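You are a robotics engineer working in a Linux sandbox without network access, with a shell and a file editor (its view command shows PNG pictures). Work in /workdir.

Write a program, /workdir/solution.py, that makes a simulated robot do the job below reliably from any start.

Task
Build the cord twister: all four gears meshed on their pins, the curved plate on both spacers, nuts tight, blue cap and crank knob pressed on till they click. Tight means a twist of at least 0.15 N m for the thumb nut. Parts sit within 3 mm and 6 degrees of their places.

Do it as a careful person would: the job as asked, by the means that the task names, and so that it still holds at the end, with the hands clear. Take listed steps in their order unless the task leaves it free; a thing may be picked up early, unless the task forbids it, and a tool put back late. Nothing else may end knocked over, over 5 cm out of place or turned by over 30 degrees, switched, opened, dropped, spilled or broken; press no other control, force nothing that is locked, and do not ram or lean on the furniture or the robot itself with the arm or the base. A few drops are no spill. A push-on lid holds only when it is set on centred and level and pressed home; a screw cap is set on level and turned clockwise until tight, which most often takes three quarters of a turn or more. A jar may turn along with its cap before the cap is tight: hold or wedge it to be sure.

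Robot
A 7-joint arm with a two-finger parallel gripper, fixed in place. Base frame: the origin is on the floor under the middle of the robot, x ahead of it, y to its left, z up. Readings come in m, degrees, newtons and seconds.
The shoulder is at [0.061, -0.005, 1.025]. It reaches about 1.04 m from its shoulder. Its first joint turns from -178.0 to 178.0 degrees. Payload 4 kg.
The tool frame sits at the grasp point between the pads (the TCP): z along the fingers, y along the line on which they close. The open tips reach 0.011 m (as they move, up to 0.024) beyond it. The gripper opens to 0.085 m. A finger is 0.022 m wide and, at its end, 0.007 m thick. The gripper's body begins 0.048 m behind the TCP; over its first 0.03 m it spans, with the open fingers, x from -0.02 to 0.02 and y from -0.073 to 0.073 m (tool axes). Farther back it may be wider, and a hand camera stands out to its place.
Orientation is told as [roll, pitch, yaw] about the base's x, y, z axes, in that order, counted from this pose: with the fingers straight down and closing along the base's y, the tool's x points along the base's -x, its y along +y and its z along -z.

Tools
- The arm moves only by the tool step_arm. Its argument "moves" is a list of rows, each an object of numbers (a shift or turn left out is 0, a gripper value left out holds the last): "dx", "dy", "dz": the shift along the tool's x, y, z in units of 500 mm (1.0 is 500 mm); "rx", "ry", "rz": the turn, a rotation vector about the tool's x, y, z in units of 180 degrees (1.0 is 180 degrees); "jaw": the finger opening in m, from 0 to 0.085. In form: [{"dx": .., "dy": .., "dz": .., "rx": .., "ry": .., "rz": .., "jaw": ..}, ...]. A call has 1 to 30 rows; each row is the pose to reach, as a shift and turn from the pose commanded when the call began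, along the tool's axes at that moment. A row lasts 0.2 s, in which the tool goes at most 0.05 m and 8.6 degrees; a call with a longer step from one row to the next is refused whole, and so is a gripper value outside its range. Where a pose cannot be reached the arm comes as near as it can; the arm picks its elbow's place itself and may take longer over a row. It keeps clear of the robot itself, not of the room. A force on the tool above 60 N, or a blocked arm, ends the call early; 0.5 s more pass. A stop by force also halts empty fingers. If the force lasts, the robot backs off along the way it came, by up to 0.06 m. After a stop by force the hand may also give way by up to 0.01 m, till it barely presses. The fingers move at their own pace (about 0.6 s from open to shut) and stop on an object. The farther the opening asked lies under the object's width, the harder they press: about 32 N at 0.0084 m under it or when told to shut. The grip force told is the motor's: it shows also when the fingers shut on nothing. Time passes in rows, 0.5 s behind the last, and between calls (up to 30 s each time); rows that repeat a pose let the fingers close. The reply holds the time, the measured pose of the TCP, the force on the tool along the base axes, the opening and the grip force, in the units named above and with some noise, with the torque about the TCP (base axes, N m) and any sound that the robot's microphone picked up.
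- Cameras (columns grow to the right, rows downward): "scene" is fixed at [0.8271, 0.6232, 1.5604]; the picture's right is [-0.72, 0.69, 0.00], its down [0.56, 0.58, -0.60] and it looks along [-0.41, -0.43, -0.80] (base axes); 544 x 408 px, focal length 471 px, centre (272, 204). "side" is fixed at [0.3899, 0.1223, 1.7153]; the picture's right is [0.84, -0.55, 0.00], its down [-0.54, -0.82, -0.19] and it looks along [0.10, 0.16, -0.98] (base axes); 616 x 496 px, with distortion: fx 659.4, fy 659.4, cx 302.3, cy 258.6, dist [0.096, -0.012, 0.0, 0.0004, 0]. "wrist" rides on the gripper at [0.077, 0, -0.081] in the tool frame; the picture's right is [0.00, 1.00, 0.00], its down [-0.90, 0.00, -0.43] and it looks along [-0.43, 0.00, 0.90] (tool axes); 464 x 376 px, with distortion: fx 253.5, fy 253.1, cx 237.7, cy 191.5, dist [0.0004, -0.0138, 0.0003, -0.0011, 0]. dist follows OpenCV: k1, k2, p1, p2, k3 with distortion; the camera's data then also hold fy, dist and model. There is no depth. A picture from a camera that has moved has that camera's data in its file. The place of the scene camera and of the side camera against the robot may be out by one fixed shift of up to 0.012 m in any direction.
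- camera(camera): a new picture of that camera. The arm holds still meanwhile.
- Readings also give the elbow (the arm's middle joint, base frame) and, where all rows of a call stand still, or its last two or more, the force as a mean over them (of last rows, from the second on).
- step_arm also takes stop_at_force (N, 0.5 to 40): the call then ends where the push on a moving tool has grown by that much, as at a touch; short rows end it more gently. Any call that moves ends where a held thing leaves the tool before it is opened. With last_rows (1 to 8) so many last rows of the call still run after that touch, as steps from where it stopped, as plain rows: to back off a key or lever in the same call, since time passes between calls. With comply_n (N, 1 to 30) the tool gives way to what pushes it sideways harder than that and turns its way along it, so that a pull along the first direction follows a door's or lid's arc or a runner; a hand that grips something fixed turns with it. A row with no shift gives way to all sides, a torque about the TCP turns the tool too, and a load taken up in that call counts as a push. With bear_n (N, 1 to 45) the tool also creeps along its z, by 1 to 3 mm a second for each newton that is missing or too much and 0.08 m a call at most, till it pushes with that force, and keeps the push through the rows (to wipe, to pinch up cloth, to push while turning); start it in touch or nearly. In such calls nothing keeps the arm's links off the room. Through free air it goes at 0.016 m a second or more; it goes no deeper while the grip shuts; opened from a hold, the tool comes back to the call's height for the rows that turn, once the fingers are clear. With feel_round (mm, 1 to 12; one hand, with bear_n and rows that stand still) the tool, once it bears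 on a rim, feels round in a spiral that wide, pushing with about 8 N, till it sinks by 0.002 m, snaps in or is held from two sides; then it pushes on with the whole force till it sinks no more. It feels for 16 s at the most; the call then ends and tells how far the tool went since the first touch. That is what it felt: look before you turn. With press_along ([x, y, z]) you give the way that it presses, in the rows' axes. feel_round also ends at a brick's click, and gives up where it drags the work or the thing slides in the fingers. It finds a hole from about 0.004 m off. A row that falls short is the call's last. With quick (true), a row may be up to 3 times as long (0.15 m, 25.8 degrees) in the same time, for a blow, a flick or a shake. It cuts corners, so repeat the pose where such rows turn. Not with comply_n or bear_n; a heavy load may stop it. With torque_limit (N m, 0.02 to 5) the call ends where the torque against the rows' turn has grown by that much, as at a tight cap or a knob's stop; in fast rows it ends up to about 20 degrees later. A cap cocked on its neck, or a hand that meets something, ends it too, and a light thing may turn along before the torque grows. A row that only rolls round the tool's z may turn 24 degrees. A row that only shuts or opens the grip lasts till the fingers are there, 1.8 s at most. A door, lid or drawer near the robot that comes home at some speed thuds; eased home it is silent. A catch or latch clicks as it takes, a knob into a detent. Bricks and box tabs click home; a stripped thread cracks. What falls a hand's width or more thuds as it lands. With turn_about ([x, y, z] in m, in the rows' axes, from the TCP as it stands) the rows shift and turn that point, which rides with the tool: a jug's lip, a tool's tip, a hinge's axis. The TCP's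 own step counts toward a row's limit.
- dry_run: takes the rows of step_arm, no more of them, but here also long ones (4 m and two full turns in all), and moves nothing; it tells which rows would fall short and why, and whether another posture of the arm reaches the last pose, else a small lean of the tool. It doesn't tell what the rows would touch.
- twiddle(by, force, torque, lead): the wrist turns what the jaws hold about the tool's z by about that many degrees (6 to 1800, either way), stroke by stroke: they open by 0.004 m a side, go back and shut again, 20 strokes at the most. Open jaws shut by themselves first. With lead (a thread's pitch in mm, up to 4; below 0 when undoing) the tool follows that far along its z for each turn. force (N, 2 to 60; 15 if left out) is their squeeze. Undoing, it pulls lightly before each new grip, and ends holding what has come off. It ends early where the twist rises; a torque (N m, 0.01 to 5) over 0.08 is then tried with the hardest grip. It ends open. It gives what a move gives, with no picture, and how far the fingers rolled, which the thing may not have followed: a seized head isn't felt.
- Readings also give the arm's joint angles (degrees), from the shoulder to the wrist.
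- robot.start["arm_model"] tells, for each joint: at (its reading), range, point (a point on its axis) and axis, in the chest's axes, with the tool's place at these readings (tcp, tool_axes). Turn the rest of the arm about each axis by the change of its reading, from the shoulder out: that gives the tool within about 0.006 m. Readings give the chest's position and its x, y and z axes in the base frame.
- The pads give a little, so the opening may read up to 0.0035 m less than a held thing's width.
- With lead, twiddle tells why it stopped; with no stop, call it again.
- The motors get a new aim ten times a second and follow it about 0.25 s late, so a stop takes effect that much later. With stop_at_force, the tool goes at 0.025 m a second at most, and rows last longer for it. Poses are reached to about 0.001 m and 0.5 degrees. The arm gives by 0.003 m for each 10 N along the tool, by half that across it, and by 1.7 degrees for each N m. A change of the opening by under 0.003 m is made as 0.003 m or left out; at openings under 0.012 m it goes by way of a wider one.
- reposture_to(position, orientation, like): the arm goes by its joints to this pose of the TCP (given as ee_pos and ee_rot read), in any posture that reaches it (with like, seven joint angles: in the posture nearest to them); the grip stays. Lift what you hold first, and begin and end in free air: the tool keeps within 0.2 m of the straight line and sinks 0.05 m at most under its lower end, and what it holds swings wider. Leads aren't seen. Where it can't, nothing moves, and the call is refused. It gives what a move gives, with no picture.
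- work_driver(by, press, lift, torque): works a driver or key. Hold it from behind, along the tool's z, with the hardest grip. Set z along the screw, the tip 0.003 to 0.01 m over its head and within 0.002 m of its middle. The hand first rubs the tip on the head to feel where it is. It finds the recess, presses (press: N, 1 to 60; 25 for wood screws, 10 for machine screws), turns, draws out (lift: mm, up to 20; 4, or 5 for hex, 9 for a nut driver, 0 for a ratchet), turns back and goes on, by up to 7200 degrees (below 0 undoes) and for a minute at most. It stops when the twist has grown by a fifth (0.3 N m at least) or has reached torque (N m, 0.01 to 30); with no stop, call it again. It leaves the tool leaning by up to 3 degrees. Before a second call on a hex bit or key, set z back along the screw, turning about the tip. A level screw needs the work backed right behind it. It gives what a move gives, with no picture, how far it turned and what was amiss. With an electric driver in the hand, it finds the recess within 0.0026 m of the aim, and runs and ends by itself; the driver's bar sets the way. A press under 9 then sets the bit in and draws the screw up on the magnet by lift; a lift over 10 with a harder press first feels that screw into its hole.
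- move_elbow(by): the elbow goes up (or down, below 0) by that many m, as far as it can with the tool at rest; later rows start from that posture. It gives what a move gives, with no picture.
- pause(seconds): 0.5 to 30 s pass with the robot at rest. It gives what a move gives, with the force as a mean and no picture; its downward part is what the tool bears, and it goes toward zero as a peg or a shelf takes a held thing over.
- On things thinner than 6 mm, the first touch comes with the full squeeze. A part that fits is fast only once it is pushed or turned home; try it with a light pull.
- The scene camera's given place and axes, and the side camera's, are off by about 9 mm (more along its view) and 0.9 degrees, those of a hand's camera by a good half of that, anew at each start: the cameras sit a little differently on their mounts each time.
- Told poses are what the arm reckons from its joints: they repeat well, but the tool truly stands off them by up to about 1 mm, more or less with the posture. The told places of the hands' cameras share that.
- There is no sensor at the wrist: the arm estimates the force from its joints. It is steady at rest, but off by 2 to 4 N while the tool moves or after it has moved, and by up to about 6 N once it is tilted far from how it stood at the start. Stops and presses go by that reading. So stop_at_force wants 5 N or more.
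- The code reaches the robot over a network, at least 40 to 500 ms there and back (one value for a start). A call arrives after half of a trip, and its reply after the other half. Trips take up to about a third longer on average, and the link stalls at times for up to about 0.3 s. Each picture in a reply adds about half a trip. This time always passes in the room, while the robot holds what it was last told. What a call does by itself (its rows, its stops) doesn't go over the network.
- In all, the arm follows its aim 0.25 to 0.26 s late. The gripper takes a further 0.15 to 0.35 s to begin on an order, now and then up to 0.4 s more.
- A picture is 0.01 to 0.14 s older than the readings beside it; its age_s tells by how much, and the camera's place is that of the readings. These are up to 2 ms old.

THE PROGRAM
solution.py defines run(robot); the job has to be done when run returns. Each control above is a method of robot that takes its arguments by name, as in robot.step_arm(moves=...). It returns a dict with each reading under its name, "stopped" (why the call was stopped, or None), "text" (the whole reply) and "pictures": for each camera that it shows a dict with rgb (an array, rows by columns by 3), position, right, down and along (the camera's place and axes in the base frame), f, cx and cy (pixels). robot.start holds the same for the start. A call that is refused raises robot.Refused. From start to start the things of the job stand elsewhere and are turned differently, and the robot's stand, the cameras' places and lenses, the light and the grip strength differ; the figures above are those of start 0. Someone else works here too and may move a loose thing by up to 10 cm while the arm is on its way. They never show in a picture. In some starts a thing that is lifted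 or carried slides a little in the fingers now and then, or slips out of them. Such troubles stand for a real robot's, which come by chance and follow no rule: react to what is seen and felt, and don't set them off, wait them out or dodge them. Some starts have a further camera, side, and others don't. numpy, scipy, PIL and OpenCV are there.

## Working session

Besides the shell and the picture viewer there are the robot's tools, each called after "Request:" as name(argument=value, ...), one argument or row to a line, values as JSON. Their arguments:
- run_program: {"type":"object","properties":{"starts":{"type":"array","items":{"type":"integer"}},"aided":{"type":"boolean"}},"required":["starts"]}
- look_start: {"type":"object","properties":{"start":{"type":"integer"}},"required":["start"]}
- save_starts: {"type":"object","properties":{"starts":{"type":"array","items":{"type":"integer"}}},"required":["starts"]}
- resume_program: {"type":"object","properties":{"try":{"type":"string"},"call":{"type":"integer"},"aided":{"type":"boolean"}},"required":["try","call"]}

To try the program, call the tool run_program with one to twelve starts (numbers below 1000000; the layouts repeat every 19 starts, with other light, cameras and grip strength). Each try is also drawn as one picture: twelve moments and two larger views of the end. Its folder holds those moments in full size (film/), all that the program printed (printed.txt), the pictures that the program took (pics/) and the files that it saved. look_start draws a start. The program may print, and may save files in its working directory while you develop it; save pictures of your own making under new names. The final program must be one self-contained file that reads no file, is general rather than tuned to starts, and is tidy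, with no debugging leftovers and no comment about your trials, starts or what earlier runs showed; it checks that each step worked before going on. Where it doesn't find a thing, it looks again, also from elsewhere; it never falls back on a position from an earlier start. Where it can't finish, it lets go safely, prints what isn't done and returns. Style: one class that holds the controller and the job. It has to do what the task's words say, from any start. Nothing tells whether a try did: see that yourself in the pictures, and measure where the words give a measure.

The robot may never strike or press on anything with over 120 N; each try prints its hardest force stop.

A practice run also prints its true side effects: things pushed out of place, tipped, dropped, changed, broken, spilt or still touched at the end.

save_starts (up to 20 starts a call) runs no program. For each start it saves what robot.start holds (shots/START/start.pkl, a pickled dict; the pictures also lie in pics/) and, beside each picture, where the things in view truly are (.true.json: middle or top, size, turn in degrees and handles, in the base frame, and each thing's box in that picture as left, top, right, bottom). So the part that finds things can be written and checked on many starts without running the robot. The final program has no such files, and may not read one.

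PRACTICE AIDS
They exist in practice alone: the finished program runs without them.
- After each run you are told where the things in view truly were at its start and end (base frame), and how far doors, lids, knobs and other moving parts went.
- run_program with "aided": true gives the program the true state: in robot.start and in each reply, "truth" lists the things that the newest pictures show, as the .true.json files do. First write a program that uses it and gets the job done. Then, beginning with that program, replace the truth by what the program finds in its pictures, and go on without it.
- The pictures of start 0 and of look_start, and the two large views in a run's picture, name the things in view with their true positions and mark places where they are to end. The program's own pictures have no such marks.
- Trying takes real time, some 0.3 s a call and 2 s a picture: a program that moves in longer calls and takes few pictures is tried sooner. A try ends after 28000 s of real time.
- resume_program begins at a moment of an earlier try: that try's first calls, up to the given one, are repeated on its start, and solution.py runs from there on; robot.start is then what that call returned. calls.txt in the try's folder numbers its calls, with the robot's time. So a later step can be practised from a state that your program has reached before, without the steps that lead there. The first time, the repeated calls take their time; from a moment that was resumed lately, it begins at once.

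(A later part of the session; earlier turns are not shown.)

```bash
cd /workdir; sed -n 1,520p src/x_job.py
```

```text
# ---------------------------------------------------------------- the controller and the job

STEPS = [(part_kind, slot) for part_kind in KINDS for slot in range(part_kind.count)]
ENTRY = {RED_GEAR.name: 36.6, HOOK_GEAR.name: 15.4, SPACER.name: 30, PLATE.name: 33,
         NUT.name: 10, CAP.name: 8, KNOB.name: 9}
FASTENED = (NUT.name, CAP.name, KNOB.name)
NUT_TORQUE = 0.25
ATTEMPTS = 9
SURE = 2.0


class TwisterBuilder:
    """Moves the arm, keeps track of the parts and builds the twister.

    A step that goes wrong raises RuntimeError; the builder then frees its hand, looks at the
    table anew and tries that step again.
    """

    def __init__(self, robot):
        self.robot, self.troubles = robot, (RuntimeError, ValueError, cv2.error, robot.Refused)
        joints = robot.start["arm_model"]["point"]
        self.shoulder = (np.array(robot.start["chest position"])
                         + np.r_[joints[0][:2], joints[1][2]] @ np.array(robot.start["chest axes"]))
        self.mount, self.offsets, self.table = MOUNT, [], frame()
        self.white = np.full((MAP_SIZE[0], 3), 170, np.float32)
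        self.board = self.base = self.heights = self.held = None
        self.loose, self.fitted, self.phase = [], [], -90.0
        self.todo, self.attempt, self.clicked = list(STEPS), 0, False
        self.read(robot.start)

    # ------------------------------------------------------------ moving

    def read(self, reply):
        self.reply, self.opening = reply, reply["grip_width"]
        axes = Rotation.from_euler("xyz", reply["ee_rot"], degrees=True).as_matrix() @ TOOL_DOWN
        self.tcp = frame(reply["ee_pos"], axes)
        self.clicked |= any(line.startswith("heard") and ("snap" in line or "click" in line)
                            for line in reply["text"].splitlines())
        if self.held and (self.opening < 0.4 * self.held.width or "left the tool" in reply["text"]):
            name, self.held = self.held.kind.name, None
            raise RuntimeError(f"the {name} slipped out of the fingers")

    def follow(self, poses, jaw=None, **options):
        rows = [row(inverse(self.tcp) @ pose) for pose in poses]
        if jaw is not None:
            rows[0]["jaw"] = float(np.clip(jaw, 0, WIDEST))
        self.read(self.robot.step_arm(moves=rows, **options))

    def shift(self, *steps, **options):
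        """Rows that shift the tool's aim by so many millimetres along the base's axes."""
        self.follow([shifted(self.tcp, np.array(step) * MM) for step in steps], **options)

    def set_jaw(self, opening):
        self.follow([self.tcp], opening)

    def miss(self, goal):
        """How far the tool is from a pose; a degree counts as a millimetre."""
        error = inverse(goal) @ self.tcp
        return max(np.linalg.norm(error[:3, 3]), np.linalg.norm(turn_vector(error)) * MM)

    def go(self, goal, jaw=None, stride=45 * MM, settle=0, **options):
        """Goes straight to a pose.  Tells whether nothing stopped the tool."""
        for _ in range(5):
            poses = route(self.tcp, goal, self.shoulder, stride) + [goal] * settle
            self.follow(poses[:24], jaw, **options)
            if self.reply["stopped"] or len(poses) <= 24:
                break
        return not self.reply["stopped"]

    def go_freely(self, goal, jaw=None, **options):
        if not self.go(goal, jaw, **options):
            raise RuntimeError("the hand was stopped on its way")

    def swing_to(self, goal, like):
        """Goes to a pose in a posture like the given one.  Tells whether the arm found a way."""
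        angles = Rotation.from_matrix(goal[:3, :3] @ TOOL_DOWN).as_euler("xyz", degrees=True)
        try:
            self.read(self.robot.reposture_to(position=goal[:3, 3].tolist(),
                                              orientation=angles.tolist(), like=like.tolist()))
        except self.robot.Refused:
            return False
        return True

    def reposture(self, goal, like=None):
        """Goes to a pose by the joints; a part of the way first, where the swing is too wide."""
        like = postures(goal[None], self.shoulder)[1][0] if like is None else like
        for _ in range(4):
            if self.swing_to(goal, like):
                return
            joints, points = np.array(self.reply["joint angles"]), self.outline(self.opening)
            for share in (0.5, 0.35, 0.2):
                between = joints + share * (like - joints)
                halt = self.raised(pose_at(between, self.shoulder), points, 0.17)
                if self.swing_to(halt, between):
                    break
        self.go_freely(goal)

    def outline(self, opening):
        """Points on the hand and on what it holds, in the tool's frame."""
        held = [apply(self.held.hold, self.held.kind.skin[::5])] if self.held else []
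        return np.vstack([finger_points(self.opening), finger_points(opening), BULK, *held])

    def raised(self, pose, points, height):
        """The pose, lifted until these points of the hand are so high over the table."""
        lowest = apply(pose, points)[:, 2].min() - self.table[2, 3]
        return shifted(pose, max(height - lowest, 0) * UP)

    def travel(self, goal, jaw=None):
        """Goes up, across and down to a pose in free air; by the joints where rows would
        strain the wrist."""
        points, room = self.outline(self.opening if jaw is None else jaw), self.room()
        strain, joints = postures(np.array([self.tcp] + route(self.tcp, goal, self.shoulder)),
                                  self.shoulder)
        wrist = np.r_[[self.reply["joint angles"]], joints][:, 4:]
        by_joints = (np.abs(np.diff(wrist, axis=0)).max() > 75 or strain[1:].max() > 2
                     or wrist[:, 1].min() < 0 < wrist[:, 1].max())
        lowest, margin = (0.17, 0.07) if by_joints else (0.07, 0.02)
        for height in np.arange(lowest, 0.25, 0.01):
            up, over = (self.raised(pose, points, height) for pose in (self.tcp, goal))
            path = np.array([up] + route(up, over, self.shoulder, 12 * MM))
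            if headroom(path, points, room.to_map, room.wide)[0].min() > margin:
                break
        if self.miss(up) > 3 * MM:
            self.go_freely(up)
        if by_joints:
            self.reposture(over, joints[-1])
        if not by_joints or jaw is not None:
            self.go_freely(over, jaw)
        if self.miss(goal) > 2 * MM:
            self.go_freely(goal, stride=30 * MM)
        if self.miss(goal) > 8 * MM:
            raise RuntimeError("the arm couldn't get there")

    def rise(self, height):
        """Lifts the hand straight up, till all of it is so high over the table."""
        self.go(self.raised(self.tcp, self.outline(self.opening), height), stride=30 * MM)

    # ------------------------------------------------------------ looking

    def look(self):
        view = make_view(self.robot.camera(camera="wrist")["pictures"]["wrist"])
        view.opening = self.opening
        self.offsets.append((view.told @ inverse(MOUNT))[:3, 3] - self.tcp[:3, 3])
        return self.aligned(view)

    def aligned(self, view):
        """The view with its place, its blind spots and its white as they are known by now."""
        view.hand = shifted(view.told @ inverse(MOUNT), -np.median(self.offsets, 0))
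        view.pose = view.hand @ self.mount
        view.white = self.white[cells_of(apply(inverse(self.table) @ view.pose, 0.2 * UP))[1]]
        view.cover = np.float32(np.where(finger_mask(view, self.mount, view.opening, 2), 0, 9))
        return view

    def along_board(self):
        """The easier of the two yaws that put the hand's x along the board."""
        yaw, easy = heading(self.table[:3, 0]), heading(self.table[:3, 3] - self.shoulder) + 180
        return easy + wrap(yaw - easy, 180)

    def sweep(self, across=0.04, distance=0.28):
        """Pictures from a row of places along the board."""
        views = []
        for x in np.linspace(0.36, -0.36, 13):
            goal = viewpoint(apply(self.table, [x, across, 0]), distance, self.along_board(), 12,
                             self.shoulder)
            if views or self.heights is None:
                self.go_freely(goal, WIDEST)
            else:
                self.travel(goal, WIDEST)
            views.append(self.look())
        return views

    def board_guesses(self):
        """Where the board may be, by the fixed cameras first and then by looking round."""
        views = [make_view(picture) for picture in self.robot.start["pictures"].values()]
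        guesses = [spot_board(view, self.shoulder) for view in views]
        yield from (pose for pose, score in sorted(guesses, key=lambda g: -g[1]) if score > 0.25)
        for bearing in (40, 0, -40, 80, -80):
            goal = viewpoint(self.shoulder + 0.55 * direction(bearing) - 0.25 * UP, 0.45,
                             bearing + 180, 12, self.shoulder)
            self.reposture(goal)
            pose, score = spot_board(self.look(), self.shoulder)
            if score > 0.25:
                yield pose

    def find_the_work(self):
        for self.table in self.board_guesses():
            try:
                return self.first_survey()
            except self.troubles as trouble:
                print(f"looking for the base: {trouble}")
        raise RuntimeError("the twister's base wasn't found")

    def first_survey(self):
        """Finds the table's height, the base, the parts, and the camera's place on the hand."""
        goal = viewpoint(apply(self.table, [-0.035, 0, 0]), 0.34, self.along_board(), 12,
                         self.shoulder)
        self.reposture(goal)
        pair = [self.look()]
        self.go_freely(shifted(goal, 0.07 * self.table[:3, 0]), WIDEST)
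        pair.append(self.look())
        points = stereo_points(*pair, self.table[2, 3] - 0.08, self.table[2, 3] + 0.13)
        if len(points) < 1000:
            raise RuntimeError("no table is to be seen here")
        self.table[2, 3] = table_level(points)
        views = self.sweep()
        base, score = find_base(self.measure(views[3:10]), self.table)
        if score < 0.5 or not self.calibrate(pair + views, base):
            raise RuntimeError("it isn't to be seen here")
        views = [self.aligned(view) for view in views]
        self.table[2, 3] = self.base[2, 3] - BASE_HEIGHT - BOARD_HEIGHT
        self.heights = self.measure(views)
        self.board = find_board(views, self.heights, self.table)
        self.take_stock(views)

    def calibrate(self, views, base):
        easy = heading(base[:3, 3] - self.shoulder) + 180
        aside = np.copysign(80, wrap(self.along_board() - easy))
        turned = []
        for yaw, lean in ((aside, -12), (0, 0), (-aside, 25), (-aside, -12)):
            target = base[:3, 3] + (0.03 if lean <= 0 else 0) * direction(easy + yaw)
            self.go_freely(viewpoint(target, 0.19, easy + yaw, lean, self.shoulder))
            turned.append(self.look())
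        corners = apply(base, np.c_[box_outline(*BASE_SIZE), np.zeros(4)])
        alike = [view for view in map(self.aligned, views)
                 if in_sight(view, project(view, corners)).all()]
        if not alike:
            return False
        mount, base, share = calibrate(alike, [self.aligned(view) for view in turned], base)
        if share > 0.3:
            self.mount, self.base = mount, base
        return share > 0.3

    def measure(self, views):
        return merged_heights([stereo_map(a, b, self.table) for a, b in zip(views, views[1:])])

    def survey(self):
        """Looks at the whole table anew; later attempts look from elsewhere."""
        across, distance = ((0.07, 0.31), (0.04, 0.28), (-0.03, 0.25))[self.attempt % 3]
        views = self.sweep(across, distance)
        self.heights = self.measure(views)
        self.find_base_again(views)
        if self.fitted:
            self.find_crank_hole(best_views(views, self.base[:3, 3]))
        self.take_stock(views)

    def find_base_again(self, views):
        if self.refit(best_views(views, self.base[:3, 3])):
            return
        on_board = within(self.board, BOARD_SIZE, apply(self.table, MAP_GRID), 0.03)
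        filled = (self.heights > BOARD_HEIGHT + BASE_HEIGHT - 7 * MM) & on_board
        pose, _ = find_rectangle(filled, BASE_SIZE, range(0, 180, 2))
        if pose is not None:
            pose = shifted(self.table @ pose, (BOARD_HEIGHT + BASE_HEIGHT) * UP)
            flipped = pose[:3, 0] @ self.base[:3, 0] < 0
            if self.refit(best_views(views, pose[:3, 3]), pose @ spin(180 * flipped), 4):
                return
        raise RuntimeError("the twister's base isn't to be seen")

    def find_crank_hole(self, views):
        """Tells the red gear's turn anew by its crank hole, for its teeth all look alike."""
        views = [covered(view, self.built()[2:]) for view in views]
        phases = self.phase + np.linspace(0, 360, RED_GEAR.teeth, endpoint=False)
        shades = [crank_hole_shade(views, self.base @ seat_of(RED_GEAR, 0, a)) for a in phases]
        if max(shades) > shades[0] + 0.4:
            self.phase = wrap(phases[np.argmax(shades)])

    def take_stock(self, views):
        """Lists what may be the parts that are still to be fitted, the likeliest first.  Later
        attempts try more spots and care less for colour."""
        ground, points = self.ground(), apply(self.table, MAP_GRID)
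        measured = np.nan_to_num(self.heights)
        level = np.clip(measured - MM, ground + 7 * MM, ground + 25 * MM)
        colours = median_map(colours_at(views, points + level[..., None] * UP))
        felt = (within(self.board, BOARD_SIZE, points, -0.01)
                & (np.abs(measured - BOARD_HEIGHT) < 3 * MM))
        self.white = felt_colours(colours, felt)
        views = [self.aligned(view) for view in views]
        built = relief_of(self.table, self.built(), ground)
        rise = measured - np.where(built > BOARD_HEIGHT + MM, cv2.dilate(built, disc(1)), built)
        outside = (np.abs(apply(inverse(self.board), points)[..., :2]) - BOARD_SIZE / 2).max(-1)
        doubt = np.clip((outside - 0.09) * 8, 0, 0.4)
        found, site = [], self.site()
        for part_kind in sorted(KINDS, key=lambda other: -other.radius):
            wanted = self.wanted(part_kind)
            alike = likeness(colours, self.white, part_kind)
            if part_kind is KNOB:
                soft = cv2.GaussianBlur(np.nan_to_num(colours), (0, 0), 1.2)
                alike = np.fmax(alike, likeness(soft, self.white, KNOB))
            alike = alike ** (3 / (3 + self.attempt))
            count = wanted + 3 + self.attempt if wanted else 0
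            doubt += relief_of(self.table, [part for part in found if part.merit > 1.25]) > 0
            for merit, spot, rotation in likely_spots(part_kind, alike, rise, doubt, count):
                seeing = best_views(views, apply(self.table, spot + 0.01 * UP))
                if merit > 0.15 and len(seeing) > 1:
                    part = identify(seeing, part_kind, spot, self.table[:3, :3] @ rotation,
                                    site, 12 * MM)
                    part.merit = merit + part.score
                    found.append(part)
        self.loose = []
        for part in sorted(found, key=lambda part: -part.merit):
            if part.merit > 0.55 and not any(overlap(part, other) for other in self.loose):
                self.loose.append(part)

    def close_views(self, point, lean=12):
        """Three pictures of a point from near by, which also renew the heights round it."""
        easy = heading(point - self.shoulder) + 180
        room = make_room(self.table, self.relief(), self.shoulder, 5)
        fingers = finger_points(WIDEST) + 15 * MM * UP
        choices = []
        for distance, yaw in product((0.17, 0.21, 0.26), (0, 45, -45, 90, -90)):
            middle = viewpoint(point, distance, easy + yaw, lean, self.shoulder)
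            poses = np.array([middle @ frame([0, y * MM, 0]) for y in range(-45, 46, 15)])
            choices.append((hand_cost(poses, fingers, room).max() + 10 * distance + abs(yaw) / 200,
                            -distance, poses[::3]))
        views = []
        for pose in min(choices, key=lambda choice: choice[:2])[2]:
            if views:
                self.go_freely(pose)
            else:
                self.travel(pose, WIDEST)
            views.append(self.look())
        layers = [stereo_map(a, b, self.table) for a, b in zip(views, views[1:])]
        near = np.linalg.norm((apply(self.table, MAP_GRID) - point)[..., :2], axis=2) < 0.09
        self.heights = np.where(near, merged_heights(layers + [self.heights]), self.heights)
        return views

    def refit(self, views, base=None, slack=1):
        """Fits the base and the red gear's turn to the views.  Tells whether the base is there."""
        base = self.base if base is None else base
        parts = self.built(base)[1:]
        held = [[Record(kind=self.held.kind, pose=view.hand @ self.held.hold)] if self.held else []
                for view in views]
        bare = [covered(view, parts + extra) for view, extra in zip(views, held)]
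        geared = [covered(view, parts[1:] + extra) for view, extra in zip(views, held) if parts]

        def layout(x):
            placed = nudged(base, x)
            gear = placed @ seat_of(RED_GEAR, 0, self.phase + x[6])
            return ([(view, BASE_SOLIDS, inverse(view.pose) @ placed) for view in bare]
                    + [(view, RED_GEAR.solids, inverse(view.pose) @ gear) for view in geared])

        sag = 4 if self.held and lean_of(self.tcp) > 40 else 1
        sigma = [1.5 * slack, 1.5 * slack, 0.3 * sag, 0.1 * sag, 0.1 * sag, slack, 5]
        reaches = (12, 10, 8, 6, 5, 3.5, 2.5, 2, 1.5, 1.5)[0 if slack > 1 else 4:]
        values, shares = fit_edges(layout, np.zeros(7), sigma, reaches) if views else (0, [np.nan])
        for start in values + np.outer((-5, 5), np.eye(7)[6]) if geared else ():
            other = fit_edges(layout, start, sigma, reaches[-3:])
            if np.nansum(other[1]) > np.nansum(shares) + 0.06 * len(views):
                values, shares = other
        self.last_shares = shares
        if np.isnan(shares).all() or np.nanmean(shares) < 0.36:
            return False
        self.base, self.phase = nudged(base, values), self.phase + values[6]
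        return True

    # ------------------------------------------------------------ what is where

    def wanted(self, part_kind):
        return part_kind.count - sum(part.kind is part_kind for part in self.fitted)

    def seat(self, part):
        return self.base @ seat_of(part.kind, part.slot, self.phase)

    def built(self, base=None):
        """The base's pins and the parts on them."""
        base = self.base if base is None else base
        return [Record(kind=PINS, pose=base)] + [
            Record(kind=part.kind, pose=base @ seat_of(part.kind, part.slot, self.phase))
            for part in self.fitted]

    def likely(self, part_kind):
        return [part for part in self.loose if part.kind is part_kind][:self.wanted(part_kind)]

    def ground(self):
        return ground_of(self.table, self.board, self.base)

    def site(self):
        return Record(table=self.table, heights=self.heights,
                      ground=relief_of(self.table, self.built()[1:], self.ground()))

    def relief(self, without=None, least=0.0):
        """The heights of all that stands on the table, but for one part and for unknown things
        lower than least; on the base, any part would stand out farther than a gear's blur."""
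        parts = self.built() + sum(map(self.likely, KINDS), [])
        parts = [part for part in parts if part is not without]
        others = relief_of(self.table, parts, self.ground())
        known = relief_of(self.table, [without] if without else [], others)
        clutter = clutter_of(self.heights, known)
        least = np.maximum(least, (self.ground() + 12 * MM) * (self.ground() > BASE_HEIGHT))
        return np.maximum(others, clutter * (clutter > least))

    def room(self, without=None):
        return make_room(self.table, self.relief(without), self.shoulder)

    def forget(self, part):
        """Takes a part off the list and off the map; whatever it rested on stays."""
        self.loose = [other for other in self.loose if other is not part]
        under = cv2.dilate(relief_of(self.table, [part]), disc(3))
        bottom = float(apply(inverse(self.table) @ part.pose, part.kind.skin)[:, 2].min())
        self.heights = np.where((under > 0) & (self.heights < under + 6 * MM),
                                np.fmin(self.heights, np.maximum(self.ground(), bottom)),
                                self.heights)

    def note(self, part):
        """Puts a part that is known for sure at the head of the list."""
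        part.merit = SURE
        self.loose = [part] + [other for other in self.loose
                               if other is not part and not overlap(part, other)]

    # ------------------------------------------------------------ taking and setting down

    def locate(self, part):
        """Looks closely at a part and renews its pose.  Tells whether it is there."""
        middle = apply(part.pose, part.kind.middle)
        views = self.close_views(middle)
        spot, site = apply(inverse(self.table), middle), self.site()
        found = identify(views, part.kind, spot, part.pose[:3, :3], site, 10 * MM)
        if found.score < 0.6:
            wider = identify(views, part.kind, spot, part.pose[:3, :3], site, 24 * MM)
            found = max(found, wider, key=lambda fit: fit.score)
        self.last_found = found, views
        there = found.score > max(0.54 - 0.04 * self.attempt - 0.06 * (part.merit >= SURE), 0.4)
        if there:
            part.pose = found.pose
            self.note(part)
        return there

    def plan_for(self, part, slot):
        """The next move of a part: to its seat, to the felt, or out of a tight spot.  Failing
        these, the fingers may go closer to things and feel their way."""
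        room, place = self.room(part), self.base @ seat_of(part.kind, slot, self.phase)
        spots = free_spots(self.table, self.board, room.bare, part.kind)
        move = plan_move(part, place, room, spots)
        if not move or move.way == "stage" and move.cost > 5:
            move = plan_drag(part, room, self.heights) or move
        snug = make_room(self.table, self.relief(part, 14 * MM), self.shoulder, 0)
        return move or plan_move(part, place, snug, spots)

    def choose(self, part_kind, slot):
        """Finds a part of this kind that can be moved, and how."""
        unfound = self.wanted(part_kind)
        for part in [part for part in self.loose if part.kind is part_kind]:
            if not unfound or not any(part is other for other in self.loose):
                continue
            if not self.locate(part):
                self.loose = [other for other in self.loose if other is not part]
                if part.merit > 1:
                    raise RuntimeError(f"the {part_kind.name} isn't where it was")
                continue
            unfound -= 1
            move = self.plan_for(part, slot)
            if move:
                part.pose = move.start
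                return part, move
        raise RuntimeError(f"no {part_kind.name} was found that can be taken")

    def last_look_at(self, part):
        """The part's pose as the hand sees it from where it is, unless something hides it."""
        middle = apply(inverse(self.table) @ part.pose, part.kind.middle)
        others = Record(skin=relief_points(self.relief(part), middle, middle[2] + 12 * MM))
        view = covered(self.look(), [Record(kind=others, pose=self.table)])
        core = apply(inverse(view.pose) @ part.pose, part.kind.core)
        self.last_pre = view, part.pose, -1
        if in_sight(view, pixels(view, core), core[:, 2]).mean() < 0.5:
            return part.pose
        spinning = 3 if part.kind.teeth or tilt_of(part.pose) > 10 or part.kind is PLATE else 0.01
        pose, score = refine_pose([view], part.kind, part.pose, (2, 2, 0.2, 0.01, 0.01, spinning),
                                  (5, 3.5, 2.5, 2, 1.5, 1.5), part.kind.rough)
        self.last_pre = view, pose, score
        if score < 0.35:
            raise RuntimeError(f"the {part.kind.name} is no longer there")
        return pose

    def reach_for(self, part, move):
        """Brings the opened fingers down to a part; lengthwise, where teeth may overhang them.
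        Returns the pose that was aimed at."""
        opening = move.width + move.gap
        points, room = self.outline(opening), self.room()
        hover = part.pose @ move.grasp @ frame(-40 * MM * UP)
        clearance, = headroom(hover[None], points, room.to_map, room.loose)
        self.travel(shifted(hover, max(15 * MM - clearance[0], 12 * MM) * UP), opening)
        goal = self.last_look_at(part) @ move.grasp
        clearance, = headroom(goal[None], finger_points(move.width, 2), room.to_map, room.tight)
        back = -1.5 * goal[:3, 2] if is_toppled(part) else UP
        self.go_freely(shifted(goal, np.clip(5 * MM - clearance[0], 15 * MM, 45 * MM) * back),
                       stride=15 * MM, settle=1)
        self.go(goal, stride=10 * MM, settle=1, stop_at_force=8)
        self.last_miss = inverse(goal) @ self.tcp
        if self.miss(goal) > 3 * MM:
            raise RuntimeError(f"the fingers met something beside the {part.kind.name}")
        return goal

    def drag(self, part, move):
        self.reach_for(part, move)
        step = (move.target - move.start)[:3, 3] / MM
        self.shift(*np.outer(np.clip(np.arange(-5, 22) / 20, 0, 1), step), bear_n=6)
        self.go(shifted(self.tcp, 30 * MM * UP), stride=8 * MM)
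        self.forget(part)
        self.note(Record(kind=part.kind, pose=move.target))

    def pick(self, part, move):
        part_kind, goal = part.kind, self.reach_for(part, move)
        self.set_jaw(0)
        if abs(self.opening - move.width) > 4 * MM:
            self.set_jaw(max(move.width + move.gap, self.opening + 6 * MM))
            raise RuntimeError(f"the fingers missed the {part_kind.name}")
        along = (inverse(goal) @ self.tcp)[:3, 3] * [1, 0, 1]
        self.held = Record(kind=part_kind, width=move.width, origin=part.pose,
                           hold=frame(-along) @ inverse(move.grasp))
        self.forget(part)
        self.go(shifted(self.tcp, 15 * MM * UP), stride=5 * MM)

    def check_hold(self, *views):
        """Fits the held part to pictures, for it may have turned or slid in the fingers.  They
        tell little along their line of sight, so slides are tried one way at a time.  Returns
        how far the part is from where it was thought to be."""
        held, part_kind, hand = self.held, self.held.kind, views[-1].hand
        views = [Record(**{**vars(covered(view, self.built()[1:])), "pose": views[-1].pose})
```

```bash
cd /workdir; sed -n 520,840p src/x_job.py
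```

```text
        views = [Record(**{**vars(covered(view, self.built()[1:])), "pose": views[-1].pose})
                 for view in views]
        pivot, before = hand @ frame((tip_reach(held.width) - 6 * MM) * UP), hand @ held.hold
        spins = {RED_GEAR.name: (0, -3, 3, -6, 6), HOOK_GEAR.name: (0, -7, 7)}
        pose, score = max((refine_pose(views, part_kind, before @ spin(a),
                                       (0.5, 0.5, 0.3, 1.5, 1.5, 2), solids=part_kind.rough,
                                       pivot=pivot)
                           for a in spins.get(part_kind.name, [0])), key=lambda fit: fit[1])
        fits, across = [(pose, score)], pivot[:3, 1]
        level = unit(np.cross(UP, across))
        pivot = frame(pivot[:3, 3], np.c_[level, across, np.cross(level, across)])
        slides = ([((x, 0, 0), (2, 0.5, 0.2)) for x in (-3, 0, 3)]
                  + [((0, 0, drop), (0.2, 0.5, 2)) for drop in (3, 6)])
        for (slide, sigma), tip in product(slides, (0, -10, 10)):
            start = nudged(pivot, [*slide, 0, tip, 0]) @ inverse(pivot) @ pose
            slid, score = refine_pose(views, part_kind, start, (*sigma, 1, 6, 1),
                                      (5, 3.5, 2.5, 2, 1.5, 1.5), part_kind.rough, pivot)
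            fits.append((slid, score - 0.05 - 9 * farthest(part_kind, pose, slid)))
        self.last_hold = fits
        pose = max(fits, key=lambda fit: fit[1])[0]
        held.hold = inverse(hand) @ pose
        return farthest(part_kind, before, pose)

    def aim(self, place, height=0.0):
        """The tool's pose that has the held part so many millimetres over a place."""
        return shifted(place, height * MM * UP) @ inverse(self.held.hold)

    def gap(self, place):
        """How many millimetres the held part is over a place."""
        return ((self.tcp @ self.held.hold)[2, 3] - place[2, 3]) / MM

    def release(self):
        """Opens the fingers and lifts them off.  Returns the part as it was held last."""
        part, self.held = Record(kind=self.held.kind, pose=self.tcp @ self.held.hold), None
        self.set_jaw(self.opening + RELEASE_GAP + MM)
        return part

    def set_down(self, target):
        self.travel(self.aim(target, 25))
        self.check_hold(self.look())
        self.go_freely(self.aim(target, 8), stride=10 * MM)
        self.go(self.aim(target, -0.5), stride=2 * MM, settle=1, stop_at_force=6)
        self.note(self.release())
        self.go(shifted(self.tcp, 30 * MM * UP), stride=10 * MM)

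    def set_aside(self):
        """Puts the held part on a free spot of the felt."""
        self.rise(0.1)
        held, relief = self.held, self.relief()
        room = make_room(self.table, relief, self.shoulder)
        part = Record(kind=held.kind, pose=self.tcp @ held.hold)
        spots = free_spots(self.table, self.board, relief, held.kind)
        choices = []
        for tilt in held.kind.rests if spots else ():
            targets, costs = resting_targets(part, tilt, spots, room)
            costs = costs + hand_cost(targets @ inverse(held.hold),
                                      finger_points(held.width + RELEASE_GAP), room)
            choices.append((costs.min(), targets[costs.argmin()]))
        cost, target = min(choices, key=lambda choice: choice[0], default=(np.inf, None))
        self.set_down(target if np.isfinite(cost) else held.origin)

    # ------------------------------------------------------------ fitting

    def place_for(self, slot, turned):
        """The held part's seat as it is known now, turned about its own axis."""
        return self.base @ seat_of(self.held.kind, slot, self.phase) @ spin(turned)

    def wiggle(self, reach, push, angle):
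        """Presses the held part down lightly while it goes to and fro over its pin."""
        along = np.tile([0.5, 1, 0.5, -0.5, -1, -0.5], 5)[:27]
        across = np.interp(np.arange(27), [0, 6, 20, 26], [0, 0.7, -0.7, 0])
        steps = reach * np.c_[along, across, np.zeros(27)] @ turn([0, 0, angle]).T - push * UP
        self.shift(*steps, -push * UP, -push * UP)

    def check_base(self, view):
        if not (self.refit([view]) or self.refit([view], slack=4)):
            raise RuntimeError("the base isn't where it was")

    def dip(self, place):
        """Lowers the held part a little way at a place.  Tells whether it went on."""
        entry = ENTRY[self.held.kind.name]
        self.go_freely(self.aim(place, entry + 2), stride=10 * MM, settle=1)
        self.go_freely(self.aim(place, entry - 3.7), settle=1)
        return self.gap(place) < entry - 1.9

    def feel_for_pin(self, place, attempt):
        """The place, if the held part goes onto its pin there, if need be with a wiggle."""
        if not self.dip(place):
            self.wiggle(2.2 + attempt, 0, 60 * attempt)
        return place if self.gap(place) < ENTRY[self.held.kind.name] - 1.9 else None

    def feel_for_hole(self, place, attempt):
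        """The place where the held knob's peg goes in, or None.  It is lifted from dip to dip,
        for rubbing would turn the gear; the dips lie along the camera's line of sight."""
        axes = turn([0, 0, heading(self.tcp[:3, :3] @ SIGHT_LINE)])
        for along in (-0.5, -2, 1, -3.5, 2.5):
            spot = shifted(place, axes @ [along, (0, 1, -1)[attempt], 0] * MM)
            if self.dip(spot):
                return spot
            self.shift((0, 0, 6), (0, 0, 6))
        return None

    def start_on(self, slot, turned):
        """Brings the held part over its pin and a little way onto it.  Returns its seat."""
        part_kind = self.held.kind
        entry = ENTRY[part_kind.name]
        feel = self.feel_for_hole if part_kind is KNOB else self.feel_for_pin
        self.travel(self.aim(self.place_for(slot, turned), entry + 42))
        earlier = [self.look()]
        self.check_base(*earlier)
        self.go_freely(self.aim(self.place_for(slot, turned), entry + 9), stride=20 * MM)
        for attempt in range(3):
            view = self.look()
            slide, earlier = self.check_hold(*earlier, view), []
            if slide > 4 * MM and part_kind.name in FASTENED and self.attempt < 2:
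                raise RuntimeError(f"the {part_kind.name} slid in the fingers")
            self.check_base(view)
            place = self.place_for(slot, turned)
            found = feel(place, attempt)
            if found is not None:
                return found
            self.go_freely(self.aim(place, entry + 14), stride=10 * MM)
            self.go_freely(self.aim(place, entry + 9 + 3 * attempt))
        raise RuntimeError(f"the {part_kind.name} didn't find its place")

    def lower(self, place):
        """Slides the held part down its pin, past steps and other gears' teeth."""
        part_kind, gap = self.held.kind, np.inf
        for attempt, twist in enumerate((9, -9, 18, 4, -4, 13, -13)):
            self.go(self.aim(place, -0.5), stride=4 * MM, settle=1, stop_at_force=6)
            before, gap = gap, self.gap(place)
            if gap < 1.5 or max(before, gap) < 3:
                return
            if part_kind is HOOK_GEAR and gap > 7:
                self.go_freely(self.aim(place, gap + 1.5))
                self.go_freely(self.aim(place @ spin(twist), gap + 1.5))
                self.go(self.aim(place @ spin(twist), gap - 2.5), settle=1)
                if self.gap(place) < gap - 1.2:
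                    place = place @ spin(twist)
            else:
                self.wiggle(min(1.8 + 0.3 * attempt, 2.7), 1.5, 70 * attempt)
        raise RuntimeError(f"the {part_kind.name} didn't go down")

    def rest_nut(self, place):
        """Lowers the held nut till the thread bears it, and not the stud's tip."""
        wiggles = 0
        for _ in range(6):
            before = self.gap(place)
            self.shift((0, 0, -1), (0, 0, -1))
            if self.gap(place) > before - 0.4:
                if before < 6 + wiggles:
                    break
                self.wiggle(2, 0, 70 * wiggles)
                wiggles += 1

    def press(self, place):
        """Pushes the held part down step by step, till it clicks or the push is firm."""
        rest = self.reply["force"][2]
        self.go(self.aim(place, 2), stride=2 * MM, settle=1, stop_at_force=6)
        for _ in range(14):
            push, gap = self.reply["force"][2] - rest, self.gap(place)
            if self.clicked or push > 22 or gap < -2:
                return
            if push > 9 and gap > 4:
                raise RuntimeError(f"the {self.held.kind.name} didn't go on")
            self.shift((0, 0, -1.5), (0, 0, -1.5))

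    def over(self, place, height, opening):
        """The easiest pose with the fingers straight down, their tips so high over a place."""
        easy = heading(place[:3, 3] - self.shoulder) + 180
        poses = np.array([frame(place[:3, 3] + (height + tip_reach(opening)) * UP,
                                tool_axes(easy + yaw)) for yaw in (0, 30, -30, 60, -60, 90, -90)])
        room = self.room()
        return poses[np.argmin(np.minimum(hand_cost(poses, finger_points(opening), room), 9))]

    def press_from_above(self, part_kind, place):
        """Presses a part home with the shut fingers."""
        goal = self.over(place, part_kind.top + 12 * MM, 0)
        self.travel(goal, 0)
        self.go(shifted(goal, -30 * MM * UP), stride=2 * MM, stop_at_force=30)
        self.go(shifted(goal, 20 * MM * UP), stride=15 * MM)

    def seen_at(self, part, lean):
        """Looks at a part on its pin.  Returns its fit, with its offset from its seat."""
        views = self.close_views(apply(self.seat(part), part.kind.top / 2 * UP), lean)
        self.refit(views)
        others = [other for other in self.built()[1:] if other.kind is not part.kind]
        views = [covered(view, others) for view in views]
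        pose, score = max((fit_part(views, part.kind, shifted(self.seat(part), height * MM * UP),
                                    (1, 1, 2, 4, 4, 10)) for height in (0, 2, 4, 6, 8)),
                          key=lambda fit: fit[1])
        self.last_seen = views, pose, score
        return Record(kind=part.kind, pose=pose, score=score,
                      offset=(inverse(self.seat(part)) @ pose)[:3, 3] / MM)

    def height_on_pin(self, part, least, leans=(38, 28)):
        """How many millimetres a part is over its seat; infinite if none of the looks shows it
        on its pin with at least this score."""
        for lean in leans:
            seen = self.seen_at(part, lean)
            if seen.score > least and np.hypot(*seen.offset[:2]) < 3:
                return seen.offset[2]
        return np.inf

    def tighten(self, nut, height):
        """Runs a nut down its stud from this height.  Tells whether the wrist felt it tight."""
        place = self.seat(nut)
        goal = self.over(place, (np.clip(height, 0, 6.5) + 2.5) * MM, NUT.width)
        self.travel(shifted(goal, 30 * MM * UP), NUT.width + 10 * MM)
        self.refit([self.look()])
        goal = shifted(goal, (self.seat(nut) - place)[:3, 3])
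        self.go(goal, stride=10 * MM, settle=1, stop_at_force=8)
        if self.miss(goal) > 3 * MM:
            raise RuntimeError("the fingers met something beside the thumb nut")
        for _ in range(4):
            self.read(self.robot.twiddle(by=1800, force=15, torque=NUT_TORQUE, lead=1.0))
            tight = "rose to the torque" in self.reply["text"]
            if tight or self.tcp[2, 3] < place[2, 3] + tip_reach(NUT.width) + MM:
                break
        self.go(shifted(self.tcp, 30 * MM * UP), stride=10 * MM)
        return tight

    def fit(self, part_kind, slot):
        """Brings one part to its seat, by way of the felt if it has to be taken anew."""
        for _ in range(6):
            part, move = self.choose(part_kind, slot)
            if move.way == "drag":
                self.drag(part, move)
                continue
            self.pick(part, move)
            if move.way == "fit":
                break
            self.set_down(move.target)
        else:
            raise RuntimeError(f"the {part_kind.name} couldn't be set upright")
        turned = heading((inverse(self.place_for(slot, 0)) @ move.target)[:3, 0])
        place = self.start_on(slot, turned)
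        if part_kind is NUT:
            self.rest_nut(place)
        elif part_kind is CAP or part_kind is KNOB:
            self.press(place)
        else:
            self.lower(place)
        part = self.release()
        self.go(shifted(self.tcp, 30 * MM * UP), stride=10 * MM)
        if part_kind is RED_GEAR:
            self.phase = heading((inverse(self.base) @ part.pose)[:3, 0])
        self.fitted.append(Record(kind=part_kind, slot=slot))

    def finish(self, part):
        """Checks that a part is on its pin, makes it fast, and checks that it sits."""
        fastened, tight = part.kind.name in FASTENED, False
        for _ in range(5):
            fast = fastened and (tight if part.kind is NUT else self.clicked)
            height = self.height_on_pin(part, 0.25 if fast else 0.4)
            if fast == fastened and height < (2 if part.kind is NUT else 3):
                return
            if height == np.inf or not fastened:
                self.fitted.pop()
                raise RuntimeError(f"the {part.kind.name} doesn't sit on its place")
            if part.kind is NUT:
                tight = self.tighten(part, height)
            else:
                self.press_from_above(part.kind, self.seat(part))
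        raise RuntimeError(f"the {part.kind.name} didn't get fast")

    def adopt(self, part):
        """Counts a part as put on if it has come to rest on its pin after all."""
        limit = ENTRY[part.kind.name] - 2 if part.kind.name in FASTENED else 2.5
        if part.kind is not RED_GEAR and self.height_on_pin(part, 0.47, [38]) < limit:
            self.fitted.append(part)
            self.loose = [other for other in self.loose if not overlap(self.built()[-1], other)]

    def do_step(self, part_kind, slot):
        before, self.clicked = len(self.fitted), False
        for self.attempt in range(ATTEMPTS):
            try:
                if self.attempt:
                    self.recover()
                if self.attempt and len(self.fitted) == before:
                    self.adopt(Record(kind=part_kind, slot=slot))
                if len(self.fitted) == before:
                    self.fit(part_kind, slot)
                self.finish(self.fitted[-1])
                return
            except self.troubles as trouble:
                print(f"{part_kind.name}: {trouble}")
        raise RuntimeError(f"the {part_kind.name} couldn't be fitted")

    def recover(self):
        if self.held:
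            self.set_aside()
        self.rise(0.1)
        self.survey()

    def withdraw(self):
        """Sets down what is held and takes the hand clear."""
        for _ in range(0 if self.heights is None else 4):
            try:
                if self.held:
                    self.set_aside()
                self.rise(0.16)
                return
            except self.troubles as trouble:
                print(f"withdrawing: {trouble}")

    def build(self):
        try:
            self.find_the_work()
            while self.todo:
                self.do_step(*self.todo[0])
                self.todo.pop(0)
            print("The cord twister is built.")
        except self.troubles as trouble:
            names = ", ".join(part_kind.name for part_kind, _ in self.todo)
            print(f"Not done, as {trouble}. Still to be fitted: {names}.")
        self.withdraw()


def run(robot):
    TwisterBuilder(robot).build()
```

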